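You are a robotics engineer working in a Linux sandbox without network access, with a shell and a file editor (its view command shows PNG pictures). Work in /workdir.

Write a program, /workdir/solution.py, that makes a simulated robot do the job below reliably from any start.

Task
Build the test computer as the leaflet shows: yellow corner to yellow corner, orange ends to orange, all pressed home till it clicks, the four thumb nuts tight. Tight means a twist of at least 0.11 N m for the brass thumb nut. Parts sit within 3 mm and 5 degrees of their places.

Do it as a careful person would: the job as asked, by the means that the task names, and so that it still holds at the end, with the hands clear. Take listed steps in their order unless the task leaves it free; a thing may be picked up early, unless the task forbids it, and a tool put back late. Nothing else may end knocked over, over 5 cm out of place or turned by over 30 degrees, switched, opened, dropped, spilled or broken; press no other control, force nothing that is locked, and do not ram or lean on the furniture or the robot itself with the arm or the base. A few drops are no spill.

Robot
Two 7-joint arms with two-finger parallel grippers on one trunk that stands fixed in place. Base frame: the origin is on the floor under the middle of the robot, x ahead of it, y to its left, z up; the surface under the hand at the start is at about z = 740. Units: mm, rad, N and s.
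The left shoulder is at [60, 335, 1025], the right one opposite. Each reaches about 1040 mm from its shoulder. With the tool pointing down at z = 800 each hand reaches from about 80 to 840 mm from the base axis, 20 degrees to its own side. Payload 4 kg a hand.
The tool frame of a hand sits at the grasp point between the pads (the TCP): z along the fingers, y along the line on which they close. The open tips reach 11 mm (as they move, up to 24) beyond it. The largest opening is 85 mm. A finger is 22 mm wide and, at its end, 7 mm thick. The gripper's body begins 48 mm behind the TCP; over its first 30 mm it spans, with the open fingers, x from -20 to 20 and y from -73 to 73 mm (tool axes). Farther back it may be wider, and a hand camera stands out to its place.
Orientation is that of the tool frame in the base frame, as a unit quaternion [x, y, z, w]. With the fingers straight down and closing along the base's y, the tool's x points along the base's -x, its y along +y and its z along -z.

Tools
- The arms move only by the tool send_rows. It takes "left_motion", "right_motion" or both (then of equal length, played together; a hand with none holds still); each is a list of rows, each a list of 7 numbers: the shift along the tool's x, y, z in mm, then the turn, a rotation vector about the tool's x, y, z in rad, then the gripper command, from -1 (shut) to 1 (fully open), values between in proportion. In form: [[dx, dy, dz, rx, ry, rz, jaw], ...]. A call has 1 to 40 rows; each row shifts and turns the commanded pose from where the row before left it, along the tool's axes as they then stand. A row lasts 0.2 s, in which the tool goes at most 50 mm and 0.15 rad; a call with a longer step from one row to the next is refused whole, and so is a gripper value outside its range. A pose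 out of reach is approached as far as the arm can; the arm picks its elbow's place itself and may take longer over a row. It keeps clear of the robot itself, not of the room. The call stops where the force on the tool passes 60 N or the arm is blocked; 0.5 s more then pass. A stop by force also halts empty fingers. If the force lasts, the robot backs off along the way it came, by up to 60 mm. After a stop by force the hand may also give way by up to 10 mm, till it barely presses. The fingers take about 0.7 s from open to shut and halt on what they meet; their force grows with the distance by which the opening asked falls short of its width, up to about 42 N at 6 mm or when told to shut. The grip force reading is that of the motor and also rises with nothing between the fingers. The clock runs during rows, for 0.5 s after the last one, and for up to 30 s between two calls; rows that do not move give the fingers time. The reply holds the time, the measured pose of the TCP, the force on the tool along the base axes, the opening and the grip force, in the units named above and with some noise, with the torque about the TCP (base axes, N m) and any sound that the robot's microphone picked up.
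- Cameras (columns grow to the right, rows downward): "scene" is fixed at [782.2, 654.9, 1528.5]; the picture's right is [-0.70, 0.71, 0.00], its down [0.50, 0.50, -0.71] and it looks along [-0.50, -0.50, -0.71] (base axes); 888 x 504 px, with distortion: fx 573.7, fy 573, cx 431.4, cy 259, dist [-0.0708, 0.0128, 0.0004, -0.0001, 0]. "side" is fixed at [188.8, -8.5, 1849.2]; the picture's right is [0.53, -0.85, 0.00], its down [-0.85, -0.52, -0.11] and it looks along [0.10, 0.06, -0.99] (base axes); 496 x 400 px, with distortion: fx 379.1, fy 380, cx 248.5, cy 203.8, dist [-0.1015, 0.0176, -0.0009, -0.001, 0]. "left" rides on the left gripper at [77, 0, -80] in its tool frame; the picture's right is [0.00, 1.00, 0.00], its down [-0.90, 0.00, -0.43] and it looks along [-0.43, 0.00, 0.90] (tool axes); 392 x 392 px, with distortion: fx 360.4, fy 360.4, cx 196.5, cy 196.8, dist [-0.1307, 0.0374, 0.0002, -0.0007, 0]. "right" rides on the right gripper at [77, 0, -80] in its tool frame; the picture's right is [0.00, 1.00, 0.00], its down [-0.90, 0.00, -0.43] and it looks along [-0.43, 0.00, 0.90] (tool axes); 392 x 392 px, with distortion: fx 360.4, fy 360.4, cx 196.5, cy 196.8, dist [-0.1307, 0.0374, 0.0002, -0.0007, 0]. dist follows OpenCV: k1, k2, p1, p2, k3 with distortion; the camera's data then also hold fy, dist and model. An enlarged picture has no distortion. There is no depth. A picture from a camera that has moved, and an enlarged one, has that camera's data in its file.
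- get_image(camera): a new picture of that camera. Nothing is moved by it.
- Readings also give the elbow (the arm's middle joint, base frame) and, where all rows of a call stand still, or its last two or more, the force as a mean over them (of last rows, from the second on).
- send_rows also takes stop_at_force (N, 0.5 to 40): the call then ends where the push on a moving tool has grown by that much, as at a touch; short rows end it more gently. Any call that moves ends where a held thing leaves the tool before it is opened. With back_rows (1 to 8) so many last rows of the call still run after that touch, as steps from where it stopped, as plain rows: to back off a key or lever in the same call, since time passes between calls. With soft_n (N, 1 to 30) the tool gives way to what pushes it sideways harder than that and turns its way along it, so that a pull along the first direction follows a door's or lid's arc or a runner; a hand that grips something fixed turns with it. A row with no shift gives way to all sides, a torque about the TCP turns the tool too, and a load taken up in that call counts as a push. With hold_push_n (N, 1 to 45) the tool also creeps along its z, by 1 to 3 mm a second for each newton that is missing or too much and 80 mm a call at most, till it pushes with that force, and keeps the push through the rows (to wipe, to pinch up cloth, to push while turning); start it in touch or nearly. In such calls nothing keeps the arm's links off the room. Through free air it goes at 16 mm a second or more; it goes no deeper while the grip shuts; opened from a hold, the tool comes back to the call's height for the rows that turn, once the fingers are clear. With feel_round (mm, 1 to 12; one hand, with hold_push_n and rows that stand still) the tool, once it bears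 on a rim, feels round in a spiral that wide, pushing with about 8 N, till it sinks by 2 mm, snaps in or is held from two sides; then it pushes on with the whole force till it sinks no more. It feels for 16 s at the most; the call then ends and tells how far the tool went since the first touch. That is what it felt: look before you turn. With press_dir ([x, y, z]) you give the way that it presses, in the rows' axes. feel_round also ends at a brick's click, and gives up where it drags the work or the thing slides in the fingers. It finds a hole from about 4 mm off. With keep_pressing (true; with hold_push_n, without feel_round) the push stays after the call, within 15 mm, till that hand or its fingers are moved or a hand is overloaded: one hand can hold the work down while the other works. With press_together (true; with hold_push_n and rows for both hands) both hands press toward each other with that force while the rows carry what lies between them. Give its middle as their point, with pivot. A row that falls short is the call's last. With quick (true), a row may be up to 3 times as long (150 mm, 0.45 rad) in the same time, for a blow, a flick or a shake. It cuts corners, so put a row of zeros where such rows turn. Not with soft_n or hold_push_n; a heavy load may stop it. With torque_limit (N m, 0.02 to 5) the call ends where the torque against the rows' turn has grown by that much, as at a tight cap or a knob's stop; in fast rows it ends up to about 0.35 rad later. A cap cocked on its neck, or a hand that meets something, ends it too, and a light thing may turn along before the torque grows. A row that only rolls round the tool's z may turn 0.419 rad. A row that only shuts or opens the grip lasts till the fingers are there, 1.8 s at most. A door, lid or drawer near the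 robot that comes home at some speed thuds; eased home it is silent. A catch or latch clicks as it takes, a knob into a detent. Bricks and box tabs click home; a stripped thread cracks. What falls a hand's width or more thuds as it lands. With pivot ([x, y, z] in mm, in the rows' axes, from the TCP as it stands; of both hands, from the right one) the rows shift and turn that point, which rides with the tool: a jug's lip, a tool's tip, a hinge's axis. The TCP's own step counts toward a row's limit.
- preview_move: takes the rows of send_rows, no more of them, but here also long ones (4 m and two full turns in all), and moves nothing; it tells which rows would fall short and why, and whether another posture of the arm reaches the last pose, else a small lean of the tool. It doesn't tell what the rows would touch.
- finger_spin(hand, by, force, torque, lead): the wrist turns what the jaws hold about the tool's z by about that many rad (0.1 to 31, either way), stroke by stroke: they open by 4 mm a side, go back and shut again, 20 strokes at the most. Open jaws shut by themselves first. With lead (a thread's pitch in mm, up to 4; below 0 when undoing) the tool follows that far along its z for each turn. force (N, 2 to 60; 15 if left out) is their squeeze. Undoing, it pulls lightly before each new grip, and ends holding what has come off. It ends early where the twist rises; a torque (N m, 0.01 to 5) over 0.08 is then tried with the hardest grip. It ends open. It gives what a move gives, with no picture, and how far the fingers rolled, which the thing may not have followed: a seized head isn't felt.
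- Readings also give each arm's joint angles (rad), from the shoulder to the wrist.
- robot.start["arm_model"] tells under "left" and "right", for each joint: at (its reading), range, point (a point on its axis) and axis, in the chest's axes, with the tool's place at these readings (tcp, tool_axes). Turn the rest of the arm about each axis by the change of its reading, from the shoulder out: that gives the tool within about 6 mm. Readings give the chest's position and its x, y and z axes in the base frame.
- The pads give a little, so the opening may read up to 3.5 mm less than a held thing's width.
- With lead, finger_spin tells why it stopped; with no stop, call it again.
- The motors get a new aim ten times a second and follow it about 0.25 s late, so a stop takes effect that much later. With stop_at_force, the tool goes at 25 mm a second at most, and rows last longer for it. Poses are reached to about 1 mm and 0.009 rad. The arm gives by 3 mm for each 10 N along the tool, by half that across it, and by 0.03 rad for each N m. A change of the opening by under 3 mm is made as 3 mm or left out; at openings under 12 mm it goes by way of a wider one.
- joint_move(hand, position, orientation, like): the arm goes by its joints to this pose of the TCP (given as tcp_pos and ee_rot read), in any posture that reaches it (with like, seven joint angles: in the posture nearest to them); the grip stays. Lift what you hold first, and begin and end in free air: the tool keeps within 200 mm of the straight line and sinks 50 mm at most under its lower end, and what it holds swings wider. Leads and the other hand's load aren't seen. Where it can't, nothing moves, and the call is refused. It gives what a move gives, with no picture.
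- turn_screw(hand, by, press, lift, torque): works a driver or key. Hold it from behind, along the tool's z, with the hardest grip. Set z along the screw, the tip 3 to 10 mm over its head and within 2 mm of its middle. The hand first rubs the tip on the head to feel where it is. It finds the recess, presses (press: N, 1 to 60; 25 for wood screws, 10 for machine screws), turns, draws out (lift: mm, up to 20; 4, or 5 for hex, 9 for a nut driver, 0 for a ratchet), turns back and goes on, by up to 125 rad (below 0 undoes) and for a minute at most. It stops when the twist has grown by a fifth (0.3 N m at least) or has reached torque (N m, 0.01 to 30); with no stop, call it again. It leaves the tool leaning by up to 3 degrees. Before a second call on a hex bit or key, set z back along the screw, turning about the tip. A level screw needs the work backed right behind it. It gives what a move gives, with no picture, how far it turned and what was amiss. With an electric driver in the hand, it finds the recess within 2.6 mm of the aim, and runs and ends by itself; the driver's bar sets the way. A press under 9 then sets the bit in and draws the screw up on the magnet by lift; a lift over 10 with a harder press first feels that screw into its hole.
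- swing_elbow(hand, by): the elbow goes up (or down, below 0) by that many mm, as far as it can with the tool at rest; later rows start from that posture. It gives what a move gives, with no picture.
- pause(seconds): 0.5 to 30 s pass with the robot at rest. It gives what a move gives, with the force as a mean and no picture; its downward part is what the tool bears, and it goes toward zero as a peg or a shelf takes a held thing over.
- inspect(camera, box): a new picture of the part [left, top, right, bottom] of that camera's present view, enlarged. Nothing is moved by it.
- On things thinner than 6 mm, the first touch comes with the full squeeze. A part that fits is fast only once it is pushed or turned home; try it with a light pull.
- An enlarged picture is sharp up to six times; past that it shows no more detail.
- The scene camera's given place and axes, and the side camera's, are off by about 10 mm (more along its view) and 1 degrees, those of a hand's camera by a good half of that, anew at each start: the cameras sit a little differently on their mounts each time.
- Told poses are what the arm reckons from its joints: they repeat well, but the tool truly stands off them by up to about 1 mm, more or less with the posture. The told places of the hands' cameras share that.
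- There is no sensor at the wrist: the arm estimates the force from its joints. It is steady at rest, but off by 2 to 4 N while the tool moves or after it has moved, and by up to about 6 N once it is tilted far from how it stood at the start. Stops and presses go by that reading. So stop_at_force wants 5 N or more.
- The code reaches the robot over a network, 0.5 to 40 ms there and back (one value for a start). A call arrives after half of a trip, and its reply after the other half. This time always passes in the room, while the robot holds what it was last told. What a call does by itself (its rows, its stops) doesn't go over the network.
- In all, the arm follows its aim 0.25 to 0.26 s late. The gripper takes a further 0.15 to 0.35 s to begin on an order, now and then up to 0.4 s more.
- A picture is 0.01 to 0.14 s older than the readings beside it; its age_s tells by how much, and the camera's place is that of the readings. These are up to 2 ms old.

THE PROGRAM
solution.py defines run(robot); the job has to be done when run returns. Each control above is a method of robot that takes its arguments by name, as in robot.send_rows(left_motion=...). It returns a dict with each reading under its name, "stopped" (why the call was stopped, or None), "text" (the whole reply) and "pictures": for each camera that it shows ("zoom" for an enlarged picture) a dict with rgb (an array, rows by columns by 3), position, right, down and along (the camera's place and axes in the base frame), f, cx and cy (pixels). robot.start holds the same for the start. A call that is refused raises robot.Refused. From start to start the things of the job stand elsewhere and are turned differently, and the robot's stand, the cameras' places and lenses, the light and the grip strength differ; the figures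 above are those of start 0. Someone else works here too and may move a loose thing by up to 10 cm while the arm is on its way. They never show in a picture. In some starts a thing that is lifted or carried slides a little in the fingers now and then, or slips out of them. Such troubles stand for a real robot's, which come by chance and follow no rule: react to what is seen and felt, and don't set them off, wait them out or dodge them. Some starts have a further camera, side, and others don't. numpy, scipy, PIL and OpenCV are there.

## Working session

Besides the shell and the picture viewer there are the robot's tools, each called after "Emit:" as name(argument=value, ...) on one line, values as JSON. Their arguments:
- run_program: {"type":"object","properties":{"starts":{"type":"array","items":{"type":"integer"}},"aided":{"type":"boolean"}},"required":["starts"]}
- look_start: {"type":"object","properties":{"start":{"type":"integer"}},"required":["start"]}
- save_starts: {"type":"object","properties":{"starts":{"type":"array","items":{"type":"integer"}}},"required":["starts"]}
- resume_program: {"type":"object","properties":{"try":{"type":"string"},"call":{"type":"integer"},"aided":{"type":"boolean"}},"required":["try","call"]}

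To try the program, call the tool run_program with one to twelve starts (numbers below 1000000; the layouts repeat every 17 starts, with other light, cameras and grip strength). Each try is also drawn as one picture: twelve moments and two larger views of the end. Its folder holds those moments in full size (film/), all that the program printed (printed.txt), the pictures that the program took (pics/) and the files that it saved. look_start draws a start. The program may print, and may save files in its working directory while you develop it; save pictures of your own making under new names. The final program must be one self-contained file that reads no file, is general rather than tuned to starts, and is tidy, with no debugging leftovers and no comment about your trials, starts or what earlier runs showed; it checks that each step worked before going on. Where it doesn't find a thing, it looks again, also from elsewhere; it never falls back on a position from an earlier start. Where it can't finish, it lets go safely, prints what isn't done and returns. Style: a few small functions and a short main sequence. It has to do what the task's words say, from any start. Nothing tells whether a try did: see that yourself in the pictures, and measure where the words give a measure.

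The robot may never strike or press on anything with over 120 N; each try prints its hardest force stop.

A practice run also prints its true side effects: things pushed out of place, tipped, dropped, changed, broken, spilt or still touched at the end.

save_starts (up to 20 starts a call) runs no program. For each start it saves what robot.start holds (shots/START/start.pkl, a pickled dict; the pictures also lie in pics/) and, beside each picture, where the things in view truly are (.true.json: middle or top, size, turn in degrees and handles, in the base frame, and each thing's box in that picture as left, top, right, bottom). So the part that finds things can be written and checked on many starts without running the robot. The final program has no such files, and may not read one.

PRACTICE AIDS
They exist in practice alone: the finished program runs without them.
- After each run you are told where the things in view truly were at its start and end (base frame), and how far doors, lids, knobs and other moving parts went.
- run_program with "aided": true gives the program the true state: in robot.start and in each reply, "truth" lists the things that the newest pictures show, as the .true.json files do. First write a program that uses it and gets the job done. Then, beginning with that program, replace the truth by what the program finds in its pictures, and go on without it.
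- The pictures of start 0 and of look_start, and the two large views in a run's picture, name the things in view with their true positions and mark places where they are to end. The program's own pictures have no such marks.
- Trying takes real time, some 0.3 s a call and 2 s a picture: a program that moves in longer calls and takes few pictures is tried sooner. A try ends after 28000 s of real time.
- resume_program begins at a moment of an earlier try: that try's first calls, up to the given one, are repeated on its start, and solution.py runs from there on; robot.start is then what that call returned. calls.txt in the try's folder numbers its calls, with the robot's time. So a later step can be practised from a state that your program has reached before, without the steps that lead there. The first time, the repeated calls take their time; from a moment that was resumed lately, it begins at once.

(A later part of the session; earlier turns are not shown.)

```bash
cd /workdir; cat w/src/h_skills.py
```

```text
# ---------------------------------------------------------------- taking hold and letting go

RESTING, FIXED, UPRIGHT = (5, 5, 0.05, 1, 1, 5), (1, 1, 0.1, 0.1, 0.1, 0.2), (2, 2, 0.05, 0.1, 0.1, 0.1)


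def approach(bench, hand, T, opening):
    hand.set_jaws(min(opening, hand.opening))
    travel(bench, hand, T)
    hand.set_jaws(opening)


def withdraw(hand, opening):
    """Open the fingers and back off along them; a held part stays where it is."""
    part, tool, hand.part = hand.part, hand.tool(), None
    if part:
        part.pose = tool @ hand.held
    hand.set_jaws(opening)
    hand.follow([tool @ shift(z=-12)], stride=6, rest=0)
    hand.follow([tool @ shift(z=-50)], stride=20, rest=2)


def levelled(solid, T):
    """The pose T with those of its axes made level that nearly are."""
    middle, slopes = shift(*carry(T, solid.middle)), T[2, :3] * (np.abs(T[2, :3]) < 0.026)
    return middle @ twist((0, 0, 0, *np.cross((0, 0, 1), T[:3, :3] @ slopes))) @ inv(middle) @ T


def grasp(bench, part, move):
    """Close the hand on the part after a last look at it."""
    hand, grip = move.hand, move.grip
    part.tire_of(grip)
    approach(bench, hand, part.pose @ move.place @ shift(z=-50), move.opening)
    pose, score = refit(bench, hand, part.solid, part.pose, RESTING, 5, [part], hand.tool() if bench.other(hand).part else SAME)
    if score < SEEN:
        raise Trouble(f"the {part.name} is not where it was")
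    T = (levelled(part.solid, pose) if part.large else pose) @ move.place
    bite = 1.0 * (part.solid is PROCESSOR)  # the rounded fingertips ride over a rim that they barely meet
    for side in (0, 0.7, -0.7):
        hand.settle(T @ shift(y=side, z=-36))
        blocked = any(hand.feel(T @ shift(y=side, z=bite), 9, stride) for stride in (3, 1.2)) and apart(hand.tool(), T)[0] > 2
        if not blocked:
            hand.set_jaws(0)
            break
    if blocked or not -4 < hand.read("width") - grip.width < 3 + 0.04 * grip.width:
        withdraw(hand, move.opening)
        raise Trouble(f"the fingers missed the {part.name}")
    hand.part, hand.move, hand.held = part, move, inv(move.place)
    hand.held[[0, 2], 3] += (inv(hand.tool()) @ T)[[0, 2], 3]


def take(bench, part, move):
    grasp(bench, part, move)
    part.lose()
    hand, T = move.hand, move.hand.tool()
    if not hand.comes_free() or hand.feel(shift(z=part.travel + 8) @ T, 25, 3):
        withdraw(hand, move.opening)
        part.seated = bool(part.presses) and bench.in_place(part, part.last)
        raise Trouble(f"the {part.name} is fast")
    hand.follow([shift(z=part.travel + 40) @ T], stride=24)
    if (inward := TABLE_EDGE + 120 - (inv(bench.frame) @ T)[0, 3]) > 10:
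        pass_to(bench, hand, shift(x=inward) @ hand.tool())


def hand_over(bench, first, second):
    giver, part = first.hand, first.hand.part
    travel(bench, giver, first.goal @ inv(giver.held))
    giver.follow([])
    check_hold(bench, giver, True)
    part.pose = giver.tool() @ giver.held
    try:
        grasp(bench, part, second)
        withdraw(giver, first.release)
    finally:
        part.pose = None


def set_down(bench, hand, pose, opening):
    part, T = hand.part, pose @ inv(hand.held)
    travel(bench, hand, shift(z=25) @ T)
    hand.feel(shift(z=-2) @ T, 7, 2)
    withdraw(hand, opening)
    part.lose()


def nudge(bench, part, move):
    hand, T = move.hand, part.pose @ move.place
    part.pushes.append(unit((move.goal - part.pose)[:3, 3]))
    approach(bench, hand, shift(z=30) @ T, 0)
    hand.settle(shift(z=20) @ T)
    if not hand.feel(T, 7, 2):
        hand.feel(move.goal @ move.place, 12, 3)
        part.pose = move.goal
    hand.follow([shift(z=40) @ hand.tool()], stride=10)
    part.lose()


def put_away(bench, hand):
    """Lay the held part back where it was taken, else on a free part of the mat, else on whatever is under it."""
    planner = Planner(bench, hand.part)
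    for pose in itertools.chain([shift(z=1) @ hand.part.last], planner.rests(hand.part.last), planner.rests(hand.tool() @ hand.held)):
        T = pose @ inv(hand.held)
        (cost,), (opening,) = access(T, np.zeros((1, 3)), hand.move.grip.width, planner.obstacles)
        if np.isfinite(cost) and posture(hand, T, planner.obstacles) is not None:
            with contextlib.suppress(Trouble):
                set_down(bench, hand, pose, opening)
        if not hand.part:
            return
    with contextlib.suppress(Trouble):
        hand.feel(shift(z=-300) @ hand.tool(), 7, 4)
        withdraw(hand, hand.move.release)


def measure_slip(bench, hand, guess):
    """The held part's pose, however far it has slid or turned between the pads; with the score of that fit."""
    part, tool, grip = hand.part, hand.tool(), hand.move.grip
    solid, was = part.solid, tool @ hand.held
    point, radius, pinch = carry(was, solid.middle), solid.radius + 15, tool @ shift(z=tip_reach(grip.width) - 5)
    views = [bench.look(hand, point, radius, part), *survey(bench, point, radius, 2, part, slants=(70, 55, 85, 40))]
    slips = [pinch @ turn("y", degrees) @ inv(pinch) @ was @ turn("z", roll)
             for degrees in range(-40, 41, 2) for roll in (range(-75, 91, 15) if grip.rolls else [0])]
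    guesses = [guess, *search(solid, slips, views, (10, 0, 14), solid.radius / 50 + 0.4, 6, tool)]
    loose, axes = (5, 0.15, 5, 0.7, 10, 0.7 + 15 * grip.rolls), tool @ turn("y", np.degrees(np.arctan2(*hand.held[[0, 2], 2])))
    fits = [fit(solid, start, views, 1.5, loose, 0.3, 16, axes) for start in guesses]
    T, score = max(fits, key=lambda found: found[1] - apart(found[0], was)[1] / 1500)
    if len(views) == 1 and not part.large:  # one view does not tell how far away a small thing is
        ray = unit(carry(T, solid.middle) - views[0].pose[:3, 3])
        T = shift(*ray * (ray @ (point - carry(T, solid.middle)))) @ T
    return T, score


def check_hold(bench, hand, doubt):
    """Measure how the part sits in the fingers; where that is in doubt, with the other camera as well."""
    part, tool = hand.part, hand.tool()
    solid, was = part.solid, tool @ hand.held
    view = bench.look(hand, carry(was, solid.middle), solid.radius + 5, part)
    (T, score), (unturned, _) = (fit(solid, was, [view], 2, (2, 0.15, 0.05, *loose), rounds=16, axes=tool @ SIGHT_PLACE)
                                 for loose in ((0.7, 2, 0.7), (0.001, 0.001, 0.001)))
    distance, angle = apart(was @ shift(*solid.middle), T @ shift(*solid.middle))
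    if doubt or score < SEEN or distance > 1.5 or angle > (2.3 if part.large else 3.7):
        T, score = measure_slip(bench, hand, T)
    elif part.large:
        T = unturned
    if score > 0.7 * SEEN:
        hand.held = inv(tool) @ T


# ---------------------------------------------------------------- fitting and pressing home

SPOTS = 1.35 * np.array([(0, 0), (1, 0), (0, -1), (-1, 0), (0, 1), (1, -1), (-1, -1), (-1, 1), (1, 1)])


def aim(bench, hand, doubt):
    """Hover over the held part's place and find that place anew; gives the part's pose there."""
    part, goal = hand.part, bench.goal(hand.part, hand.move.goal)
    for rise, unsure in ((70, True), (0, False))[not doubt:]:
        T = shift(z=part.travel + 18) @ goal @ inv(hand.held)
        higher = hand.arm.raised(T, rise)
        travel(bench, hand, T if hand.arm.solve(higher) is None else higher)
        hand.follow([])
        check_hold(bench, hand, unsure)
    if part.solid is NUT:
        T, score = refit(bench, hand, STUD, goal, UPRIGHT, 2.5 + 2 * doubt, [bench.board, PLATE])
        return shift(z=NUT_REST) @ (T if score > RECOGNISED else goal)
    base = next(other for other in bench.parts if other.solid is (COOLER if part.solid is FAN else BOARD))
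    if base is not part:
        T, score = refit(bench, hand, base.solid, base.pose, FIXED, 3 + 2 * doubt, [base], focus=(goal[:3, 3], 80))
        if score > SEEN:
            return T @ inv(base.pose) @ goal
    return goal


def insert(hand, T, firmly):
    """Lower the held part toward T and push on if it gives way; gives its heights over T at the touch and at the end."""
    def offset():
        return hand.tool()[:3, 3] - T[:3, 3]

    part, clicks = hand.part, hand.link.clicks
    hand.feel(shift(z=-8) @ T, 7)
    touch = offset()[2]
    if part.presses:
        hand.push(TRIAL)
        if hand.link.clicks == clicks and (firmly or offset()[2] < max(touch - 0.7, part.travel - 1.5)):
            hand.push(part.force)
    return touch, offset()[2]


def try_spots(hand, T, doubt):
    """Try the spots round T till the held part goes in, or slides in the fingers; tells whether it went in."""
    part, clicks, rim, hover = hand.part, hand.link.clicks, 0, hand.part.travel + 8
    for spot in SPOTS if doubt else SPOTS[:5]:
        hand.settle(shift(*spot, hover) @ T)
        touch, end = insert(hand, shift(*spot) @ T, doubt)
        if (part.presses and hand.link.clicks > clicks) or abs(touch) < 2.2:
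            return True
        if not hand.comes_free():
            hand.push(part.force + 4 if part.presses else 5)
            return True
        rim, hover = max(rim, touch), max(rim, touch, part.travel) + 3.5
        if end < rim - 2:
            break
        hand.rise_to(T[2, 3] + hover)
    hand.rise_to(T[2, 3] + part.travel + 18)
    return False


def place(bench, hand):
    """Bring the held part into its place and let go of it; after a miss it is measured anew."""
    part = hand.part
    for doubt in (part.solid is BEEPER, True, True):
        goal = aim(bench, hand, doubt)
        T = goal @ inv(hand.held)
        if room(hand, T, bench.obstacles(), hand.load(False)) < -2.5:
            raise Trouble(f"the {part.name} has slid too far in the fingers")
        travel(bench, hand, shift(z=part.travel + 14) @ T)
        if try_spots(hand, T, doubt):
            withdraw(hand, hand.move.release)
            part.pose = goal
            return
    raise Trouble(f"the {part.name} does not go into its place")


def press(bench, part):
    """Press the part home with the fingertips, till it clicks."""
    obstacles, clicks = bench.obstacles(part), bench.link.clicks
    poses = [(hand, part.pose @ place, width) for hand in bench.hands for place, width in part.presses]
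    ways = [(effort(hand, q) + (hand is not bench.active), hand, T, width) for hand, T, width in poses
            if clearance(T, obstacles, bare(width, width)) > 1 and (q := posture(hand, T, obstacles)) is not None]
    if not ways:
        raise Trouble(f"no room to press the {part.name}")
    _, hand, T, width = min(ways, key=lambda way: way[0])
    approach(bench, hand, shift(z=25) @ T, width)
    for force in (30, 40):
        if bench.link.clicks == clicks:
            hand.settle(shift(z=7) @ T)
            hand.feel(shift(z=-force / 2) @ T, force)
    hand.follow([shift(z=35) @ T], stride=12)
    if bench.link.clicks == clicks:
        raise Trouble(f"the {part.name} did not click")


def check_seat(bench, part):
    confirm(bench, part)
    if part.pose is None or not bench.in_place(part, part.pose):
        raise Trouble(f"the {part.name} is not in its place")


# ---------------------------------------------------------------- tightening

def free_swing(hand, pose, obstacles):
    """The longest run of upright grips that the hand can roll through clockwise round a nut."""
    poses = [pose @ turn("z", -a) @ shift(z=9.7 + tip_reach(16)) @ DOWN for a in range(0, 360, 8)]
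    free = [clearance(T, obstacles, bare(14, 24)) > 2 and posture(hand, T, obstacles) is not None for T in poses]
    runs = [[T for _, T in run] for ok, run in itertools.groupby(zip(free * 2, poses * 2), key=lambda pair: pair[0]) if ok]
    return max(runs, key=len, default=[])[:30]


def run_down(hand, stroke, total):
    """Roll a nut on in strokes, with a grip so light that it slips once the nut bears."""
    n, rows = int(stroke / 0.41) + 1, []
    for opening, sign in ((13.5, 1), (24, -1)):
        rows += [[0, 0, 0, 0, 0, sign * stroke / n * (i > 0), opening / 42.5 - 1] for i in range(n + 1)]
    strokes, batch = int(total / stroke) + 1, 40 // len(rows)
    for done in range(0, strokes, batch):
        if hand.link.act("send_rows", **{f"{hand.side}_motion": rows * min(batch, strokes - done)})["stopped"]:
            raise Trouble("the hand was stopped while it turned a nut")


def tighten(bench, nut):
    seat = shift(*nut.pose[:2, 3], bench.goals(nut)[0][2, 3])
    hand, swing = max(((hand, free_swing(hand, seat, bench.obstacles(nut))) for hand in bench.hands),
                      key=lambda way: len(way[1]) + 4 * (way[0] is bench.active))
    if len(swing) < 4:
        raise Trouble("no room to turn the nut")
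    approach(bench, hand, shift(z=30) @ swing[0], 24)
    pose, score = refit(bench, hand, NUT, nut.pose, UPRIGHT, 3, [nut])
    if score < SEEN:
        raise Trouble("the nut is not on its stud")
    start, stroke = shift(*(pose - seat)[:2, 3]) @ swing[0], np.radians(8 * (len(swing) - 1))
    for total in (44, 8, 8, 16):
        hand.settle(start)
        run_down(hand, stroke, total)
        hand.settle(start)
        tight = "twist" in str(bench.link.act("finger_spin", hand=hand.side, by=min(stroke, 1.2), force=20, torque=0.16, lead=0.7)["stopped"])
        if tight:
            break
    withdraw(hand, 25)
    if not tight:
        raise Trouble("the nut does not come tight")
    nut.pose = seat
```

```bash
cd /workdir; cat w/src/e_bench.py w/src/d_arm.py
```

```text
# ---------------------------------------------------------------- the bench and the ways across it

BRUSH = 1.2  # by how much a fingertip may brush the mat or the table
ALOFT = 895  # the height from which an empty hand passes over the tallest part


class Bench:
    """What is known so far: the frame of the seated board, the parts and the hands."""

    def __init__(self, robot):
        self.link = Link(robot)
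        self.hands = [Hand(self.link, side) for side in ("left", "right")]
        self.parts, self.frame = kit_parts(), None
        self.leaflet = LEAFLET_STRIP, shift(200, 0, TABLE) @ turn("y", -66)
        self.board, self.active, self.before = self.parts[0], None, None
        for hand in self.hands:
            self.other(hand).barred = np.vstack([hand.arm.limbs(REST), BERTH.at(hand.arm.forward(REST)[0])])

    def other(self, hand):
        return self.hands[hand is self.hands[0]]

    def plate(self):
        return self.board.pose if self.board.seated else self.frame

    def things(self, *without):
        """Solids with their poses: the furnishings and the parts that lie or sit somewhere."""
        known = [(TRUNK, SAME)] + [(p.solid, p.pose) for p in self.parts if p.pose is not None and p not in without]
        if self.frame is None:
            return known + [(UNSEEN, SAME)]
        fixed = (HOLDERS, SAME), (FLOORING, shift(z=-BRUSH)), (FURNITURE, SAME), self.leaflet
        return known + [(PLATE, self.plate())] + [(solid, self.frame @ T) for solid, T in fixed]

    def carried(self, *without):
        return [(solid, hand.tool() @ T) for hand in self.hands for solid, T in hand.load(hand.part not in without)]

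    def obstacles(self, *without):
        return np.vstack([solid.at(T) for solid, T in self.things(*without)])

    def goals(self, part):
        return [self.plate() @ part.seat @ turn("z", degrees) for degrees in part.turns]

    def goal(self, part, near):
        return min(self.goals(part), key=lambda goal: apart(goal, near)[1])

    def in_place(self, part, T):
        """Whether a part at T sits in its place, though it may not be fast yet."""
        offset = inv(self.goal(part, T)) @ T
        yaw, tilt = apart(SAME, offset)[1] * (part.solid is not NUT), 180 - slant(offset)
        return np.linalg.norm(offset[:2, 3]) < 2.5 and offset[2, 3] < 2.5 + NUT_REST * (part.solid is NUT) and max(yaw, tilt) < 4

    def likelihood(self, part, T):
        """A factor for how well a part can be at T: neither sunk into a known thing nor afloat."""
        solid, berths = part.solid, self.goals(part) + [self.frame @ part.home @ turn("z", a) for a in ROUND if part.home is not None]
        if any(distance < 5 and angle < 20 for distance, angle in (apart(T, berth) for berth in berths)):
            return 1
        points = carry(T, np.vstack([solid.edge_points(solid.edges, T[:3, 3]), solid.patches[0]]))
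        sunk = np.any([other.hides(*(carry(inv(P), points + (0, 0, z)) for z in (1.2, 14)), -0.5) for other, P in self.things(part)], axis=0).mean()
        return 0.3 if sunk > 0.4 else 0.6 if sunk > 0.04 or gaps(solid.at(T), self.obstacles(part))[0] > 4 else 1

    def screens(self, hand, point, radius, *without):
        """The pieces of known things that may hide a ball round the point from the hand's camera."""
        eye, near = (hand.tool() @ hand.mount)[:3, 3], []
        for solid, T in self.things(*without) + self.carried(*without):
            start, end = carry(inv(T), [eye, point])
            line = np.linspace(start, end, 12)[:, None]
            away = np.linalg.norm(np.maximum(np.abs(line - solid.pieces[:, :3]) - solid.pieces[:, 3:6], 0), axis=2)
            close = (away < np.linspace(10, radius + 10, 12)[:, None]).any(0)
            if close.any() and solid not in (FLOORING, FURNITURE, UNSEEN, WRIST, *without):
                near.append((Solid(solid.pieces[close]), T))
        return near

    def look(self, hand, point, radius, *without):
        return hand.look(point, radius, self.screens(hand, point, radius * 1.4, *without))


def clearance(T, obstacles, load):
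    return min(gaps(solid.at(T @ place), obstacles)[0] - 6 * (solid is WRIST) for solid, place in load)


def room(hand, T, obstacles, load, q=None, own=3):
    """The least gap round the load and the arm with the tool at T; below zero if out of reach."""
    gap = clearance(T, obstacles, load)
    if gap > -1:
        q = hand.arm.solve(T) if q is None else q
        gap = -99 if q is None else min(gap, gaps(hand.arm.limbs(q), obstacles[own:])[0] - 10)
    return gap


def posture(hand, T, obstacles):
    """The joint angles at T, if there, backed off and raised the arm is clear of things and of the other's resting place."""
    for P in (T @ shift(z=-50), hand.arm.raised(T, 40), T):
        q = hand.arm.solve(P)
        if q is None or q[0] > 1.25:
            return None
        limbs = hand.arm.limbs(q)
        if gaps(limbs, obstacles[3:]) < 12 or gaps(np.vstack([limbs, WRIST.at(P)]), hand.barred) < 20:
            return None
    return q


def effort(hand, *postures):
    """How much the arm has to swing to go through these postures, and to reach across the trunk."""
    swings = np.abs(np.diff([hand.read("joint angles"), *postures], axis=0)).max(1)
    return swings.sum() + 15 * sum(max(q[0] - 0.55, 0) for q in postures)


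def line(A, B, step=15):
    v = untwist(inv(A) @ B)
    return [A @ twist(v * s) for s in np.linspace(0, 1, int(max(np.linalg.norm(v[:3]), 150 * np.linalg.norm(v[3:])) / step) + 2)[1:]]


def route(bench, hand, T, margin):
    """Tool poses that lead to T, by that margin over whatever is in between; None if there is no such way."""
    start, load, q, obstacles = hand.tool(), hand.load(), hand.read("joint angles"), bench.obstacles()
    other, ends = bench.other(hand).boxes(), ((start, q), (T, hand.arm.solve(T)))
    tight = [min(room(hand, P, obstacles, load, angles), 10) - 1 for P, angles in ends]
    parted = min(margin, *(room(hand, P, other, load, angles, 0) - 1 for P, angles in ends))

    def free(P, angles, need=None):
        need = need or min(margin, *(gap + max(apart(P, end)[0] - 15, 0) / 8 for gap, end in zip(tight, (start, T))))
        return room(hand, P, obstacles, load, angles) > need and room(hand, P, other, load, angles, 0) > parted

    aloft = ALOFT if not hand.part and apart(start, T)[0] > 100 else 0
    for level in sorted(min(start[2, 3], T[2, 3]) + np.arange(0, 360, 20), key=lambda level: level < aloft) if tight[1] > -2 else ():
        A, B = (hand.arm.raised(P, max(level - P[2, 3], 0)) for P in (start, T))
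        qa, qb = q if level <= start[2, 3] else hand.arm.solve(A), hand.arm.solve(B)
        if qa is not None and qb is not None:
            across = hand.arm.sweep(A, qa, B, qb)
            plumb = [(P, qa, min(tight[0], 2.5)) for P in line(start, A)] + [(P, qb, min(tight[1], 2.5)) for P in line(B, T)]
            if all(free(*step) for step in across + plumb):
                return [A, *(P for P, _ in across), T]
    return None


def pass_to(bench, hand, T):
    """Take the tool toward T, slowly if the only way is narrow; tells whether there was a way."""
    for margin, stride in ((20, 48), (6, 15)):
        if way := route(bench, hand, T, margin):
            hand.cross(way, stride)
            return True
    return False


def park(bench, hand):
    """Take the hand to its resting place; tells whether it went there."""
    return apart(hand.tool(), hand.resting_place())[0] > 20 and pass_to(bench, hand, hand.resting_place())


def travel(bench, hand, T):
    """Bring the tool to T through free air, with the other arm out of the way unless it holds something."""
    if hand.arm.solve(T) is None:
        raise Trouble(f"out of the {hand.side} arm's reach")
    bench.active = hand
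    if not bench.other(hand).part:
        park(bench, bench.other(hand))
    if room(hand, T, bench.other(hand).boxes(), hand.load(), own=0) < 2:
        raise Trouble("the other arm is in the way")
    for _ in range(3):
        if not (pass_to(bench, hand, T) or park(bench, hand) and pass_to(bench, hand, T)):
            raise Trouble(f"no free way for the {hand.side} arm")
        distance, angle = apart(hand.tool(), T)
        if distance < 3 and angle < 2:
            return
    raise Trouble(f"the {hand.side} arm did not arrive")


# ---------------------------------------------------------------- one arm with its gripper and camera

class Linkage:
    """The kinematics of one arm, in the base frame."""

    def __init__(self, start, side):
        model, chest = start["arm_model"][side], np.array(start["chest position"])
        self.zero, self.limits = np.array(model["at"]), np.array(model["range"])
        self.points, self.axes = np.array(model["point"]) + chest, unit(np.array(model["axis"]))
        self.tool = shift(*(chest + model["tcp"]))
        self.tool[:3, :3] = np.array(model["tool_axes"]).T
        self.shoulder = self.points[1]

    def forward(self, q):
        """The tool's pose, and a point and the direction of each joint's axis."""
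        turns = Rotation.from_rotvec(self.axes * (q - self.zero)[:, None]).as_matrix()
        R, t, points, axes = np.eye(3), np.zeros(3), np.zeros((7, 3)), np.zeros((7, 3))
        for i in range(7):
            points[i], axes[i] = R @ self.points[i] + t, R @ self.axes[i]
            R = R @ turns[i]
            t = points[i] - R @ self.points[i]
        T = shift(*t)
        T[:3, :3] = R
        return T @ self.tool, points, axes

    def solve(self, T):
        """Joint angles with the elbow up that reach T well inside their ranges, or None."""
        wrist = carry(T, (0, 0, -310)) - self.shoulder
        length = np.linalg.norm(wrist)
        if not 255 < length < 722:
            return None
        bend = np.arccos((length ** 2 - 421 ** 2 - 314 ** 2) / (2 * 421 * 314))
        lean = np.arccos(wrist[2] / length) - np.arcsin(314 * np.sin(bend) / length)
        q = np.array([np.arctan2(wrist[1], wrist[0]) * self.axes[0, 2], lean, 0, bend, 0, np.pi - lean - bend, 0])
        for _ in range(25):
            now, points, axes = self.forward(q)
            error = np.r_[(T[:3, 3] - now[:3, 3]) / 300, untwist(T @ inv(now))[3:]]
            if np.abs(error).max() < 1e-3:
                q = (q + np.pi) % (2 * np.pi) - np.pi
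                if q[5] < 0:
                    q[4:] = (q[4:] * (1, -1, 1) + (2 * np.pi, np.pi, 2 * np.pi)) % (2 * np.pi) - np.pi
                room = np.minimum(q - self.limits[:, 0], self.limits[:, 1] - q)
                return q if np.all(room > (0.3, 0.2, 0, 0.04, 0.3, 0.1, 0.25)) and q[5] > 0.3 else None
            J = np.delete(np.c_[np.cross(axes, now[:3, 3] - points) / 300, axes], 2, axis=0)
            step = np.linalg.solve(J @ J.T + 1e-3 * np.eye(6), J @ error)
            q += np.insert(step / max(1, np.abs(step).max()), 2, 0)
        return None

    def limbs(self, q):
        """The upper arm and the forearm as boxes."""
        _, points, axes = self.forward(q)
        rows = []
        for A, B, hinge in ((points[1], points[3], axes[1]), (points[3], points[5], axes[3])):
            along = unit(B - A)
            across = unit(np.cross(along, hinge))
            rows.append(np.r_[(A + B) / 2, 48, 68, np.linalg.norm(B - A) / 2 + 45, across, np.cross(along, across), along])
        return np.array(rows)

    def raised(self, T, height):
        """The pose that much higher, drawn in as far as the arm's length asks."""
        wrist = carry(T, (0, 0, -310)) + (0, 0, height) - self.shoulder
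        excess = np.linalg.norm(wrist[:2]) - np.sqrt(max(715 ** 2 - wrist[2] ** 2, 0))
        return shift(*-unit(wrist[:2]) * np.clip(excess, 0, height), height) @ T

    def sweep(self, A, qa, B, qb):
        """Tool poses with their joint angles from A to B, along a straight line in joint angles."""
        fine = [self.forward(qa + (qb - qa) * s)[0] for s in np.linspace(0, 1, 9)]
        n = int(max(max(d / 45, a / 7.8) for d, a in map(apart, fine, fine[1:])) * 8) + 1
        first, last = untwist(inv(fine[0]) @ A), untwist(inv(fine[-1]) @ B)
        return [(self.forward(qa + (qb - qa) * s)[0] @ twist(first + (last - first) * s), qa + (qb - qa) * s) for s in np.linspace(0, 1, n + 1)[1:]]


MOUNT = shift(77, 0, -80) @ turn("y", -25.45) @ turn("z", 90)
REST, BERTH = np.array([-0.4, 0.05, 0, 1.65, 0, 1.44, 0]), Solid([box(230, 230, (-310, 125))])


def bare(narrow, wide):
    """The solids of an empty gripper, with their poses in the tool's frame."""
    return [(fingers(narrow, wide), SAME), (WRIST, SAME)]


class Link:
    """The robot with its latest readings."""

    def __init__(self, robot):
        self.robot, self.readings, self.clicks = robot, robot.start, 0

    def act(self, control, **arguments):
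        try:
            self.readings = getattr(self.robot, control)(**arguments)
        except self.robot.Refused as refusal:
            raise Trouble(f"{control} was refused: {refusal}")
        self.clicks += len(re.findall("snap|click", str(self.readings.get("heard"))))
        return self.readings


class Hand:
    def __init__(self, link, side):
        self.link, self.side = link, side
        self.arm = Linkage(link.readings, side)
        self.lens = link.readings["pictures"][side]
        self.mount, self.white, self.opening, self.tare = MOUNT, cast(self.lens["rgb"]), 85.0, 0.0
        self.part = self.move = self.held = self.barred = None

    def read(self, name):
        return np.array(self.link.readings[f"{self.side}_{name}"], float)

    def tool(self):
        T = shift(*self.read("tcp_pos"))
        T[:3, :3] = Rotation.from_quat(self.read("ee_rot")).as_matrix()
        return T

    def send(self, steps, **options):
        rows = [[*map(float, step), self.opening / 42.5 - 1] for step in steps]
        reply = self.link.act("send_rows", **{f"{self.side}_motion": rows}, **options)
        if "left the tool" in str(reply["stopped"]):
            self.link.act("pause", seconds=1.5)
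        if self.part and self.read("width") < 1.5:
            part, self.part = self.part, None
            part.last = self.tool() @ self.held
            raise Trouble(f"the {part.name} has left the fingers")
        return reply

    def follow(self, poses, stride=48, rest=1, **options):
        """Move through the poses; gives the last reply."""
        poses, steps = [self.tool(), *poses], []
        for A, B in zip(poses, poses[1:]):
            v = untwist(inv(A) @ B)
            n = int(np.ceil(max(np.linalg.norm(v[:3]) / stride, np.linalg.norm(v[3:]) / 0.145) - 1e-4))
            steps += [np.r_[v[:3] / n @ twist(v * i / n)[:3, :3], v[3:] / n] for i in range(n)]
        steps += [np.zeros(6)] * max(rest, not steps)
        for i in range(0, len(steps), 40):
            reply = self.send(steps[i:i + 40], **options)
            if reply["stopped"]:
                break
        return reply

    def settle(self, T):
        """Go to T in a straight line, take out what is left of the error and note the force that reads there."""
        for _ in range(3):
            self.follow([T], stride=12)
            distance, angle = apart(self.tool(), T)
            if distance < 0.35 and angle < 0.3:
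                break
        self.tare = self.read("ft_force")[2]

    def feel(self, T, force, stride=1.2):
        """Creep toward T till the push has grown by force; tells whether it did."""
        return bool(self.follow([T], stride, rest=0, stop_at_force=force)["stopped"])

    def push(self, force):
        """Bear straight down with that force, giving way sideways, then ease off to a light touch."""
        down = (-self.tool()[2, :3]).tolist()
        self.send([np.zeros(6)] * 6, hold_push_n=force, press_dir=down, soft_n=3)
        self.send([np.zeros(6)] * 3, hold_push_n=5, press_dir=down)

    def comes_free(self):
        """Pull lightly upward; tells whether what is held follows, else eases off again."""
        start = self.tool()
        self.follow([shift(z=6.5) @ start], stride=3, rest=3)
        if self.read("ft_force")[2] > self.tare - 9:
            return True
        self.follow([start], stride=3)
        self.push(5)
        return False

    def rise_to(self, height):
        self.follow([shift(z=height - self.tool()[2, 3]) @ self.tool()], stride=8)

    def resting_place(self):
        return self.arm.forward(np.r_[REST[:6], np.clip(self.read("joint angles")[6], -2.5, 2.5)])[0]

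    def cross(self, poses, stride):
        """Follow a long way in stages, raising the elbow wherever it has sunk."""
        for stage in np.array_split(poses, len(poses) // 22 + 1):
            if len(poses) > 6 and abs(self.read("joint angles")[2]) > 0.5:
                self.link.act("swing_elbow", hand=self.side, by=300)
            stopped = self.follow(stage, stride)["stopped"]
            if stopped:
                self.follow([], rest=4)
                raise Trouble(f"the {self.side} arm was stopped: {stopped}")

    def load(self, with_part=True):
        """The solids that ride with the tool, with their poses in its frame."""
        width = round(float(self.read("width")))
        return bare(width, width) + ([(self.part.solid, self.held)] if self.part and with_part else [])

    def boxes(self):
        return np.vstack([self.arm.limbs(self.read("joint angles")), *(solid.at(self.tool() @ T) for solid, T in self.load())])

    def set_jaws(self, opening):
        if opening != self.opening:
            self.opening = float(opening)
            self.send([np.zeros(6)])

    def look(self, point, radius, screens=()):
        """An enlarged picture of a ball round the point."""
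        ray = carry(inv(self.tool() @ self.mount), point)
        flat, (k1, k2) = ray[:2] / ray[2], self.lens["dist"][:2]
        square = min(flat @ flat, 1.0)
        centre = self.lens["f"] * flat * (1 + k1 * square + k2 * square ** 2) + (self.lens["cx"], self.lens["cy"])
        size = np.array(self.lens["rgb"].shape[1::-1])
        half = np.clip(self.lens["f"] * radius / ray[2], 32, size.min() / 2)
        centre = np.clip(centre, half, size - half)
        window = [int(round(v)) for v in (*(centre - half), *(centre + half))]
        picture = self.link.robot.inspect(camera=self.side, box=window)["pictures"]["zoom"]
        T = shift(*self.read("tcp_pos"))
        T[:3, :3] = Rotation.from_matrix(np.c_[picture["right"], picture["down"], picture["along"]] @ MOUNT[:3, :3].T).as_matrix()
        view = View(picture, T @ self.mount, self.white, screens)
        view.hand, view.tool = self, T
        return view


def viewpoint(point, distance, bearing, slant):
    """The tool pose from which the camera sees the point, looking toward bearing at slant degrees from plumb."""
    return shift(*point) @ turn("z", bearing) @ turn("y", -slant) @ DOWN @ turn("z", 90) @ shift(z=-distance) @ inv(MOUNT)
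```

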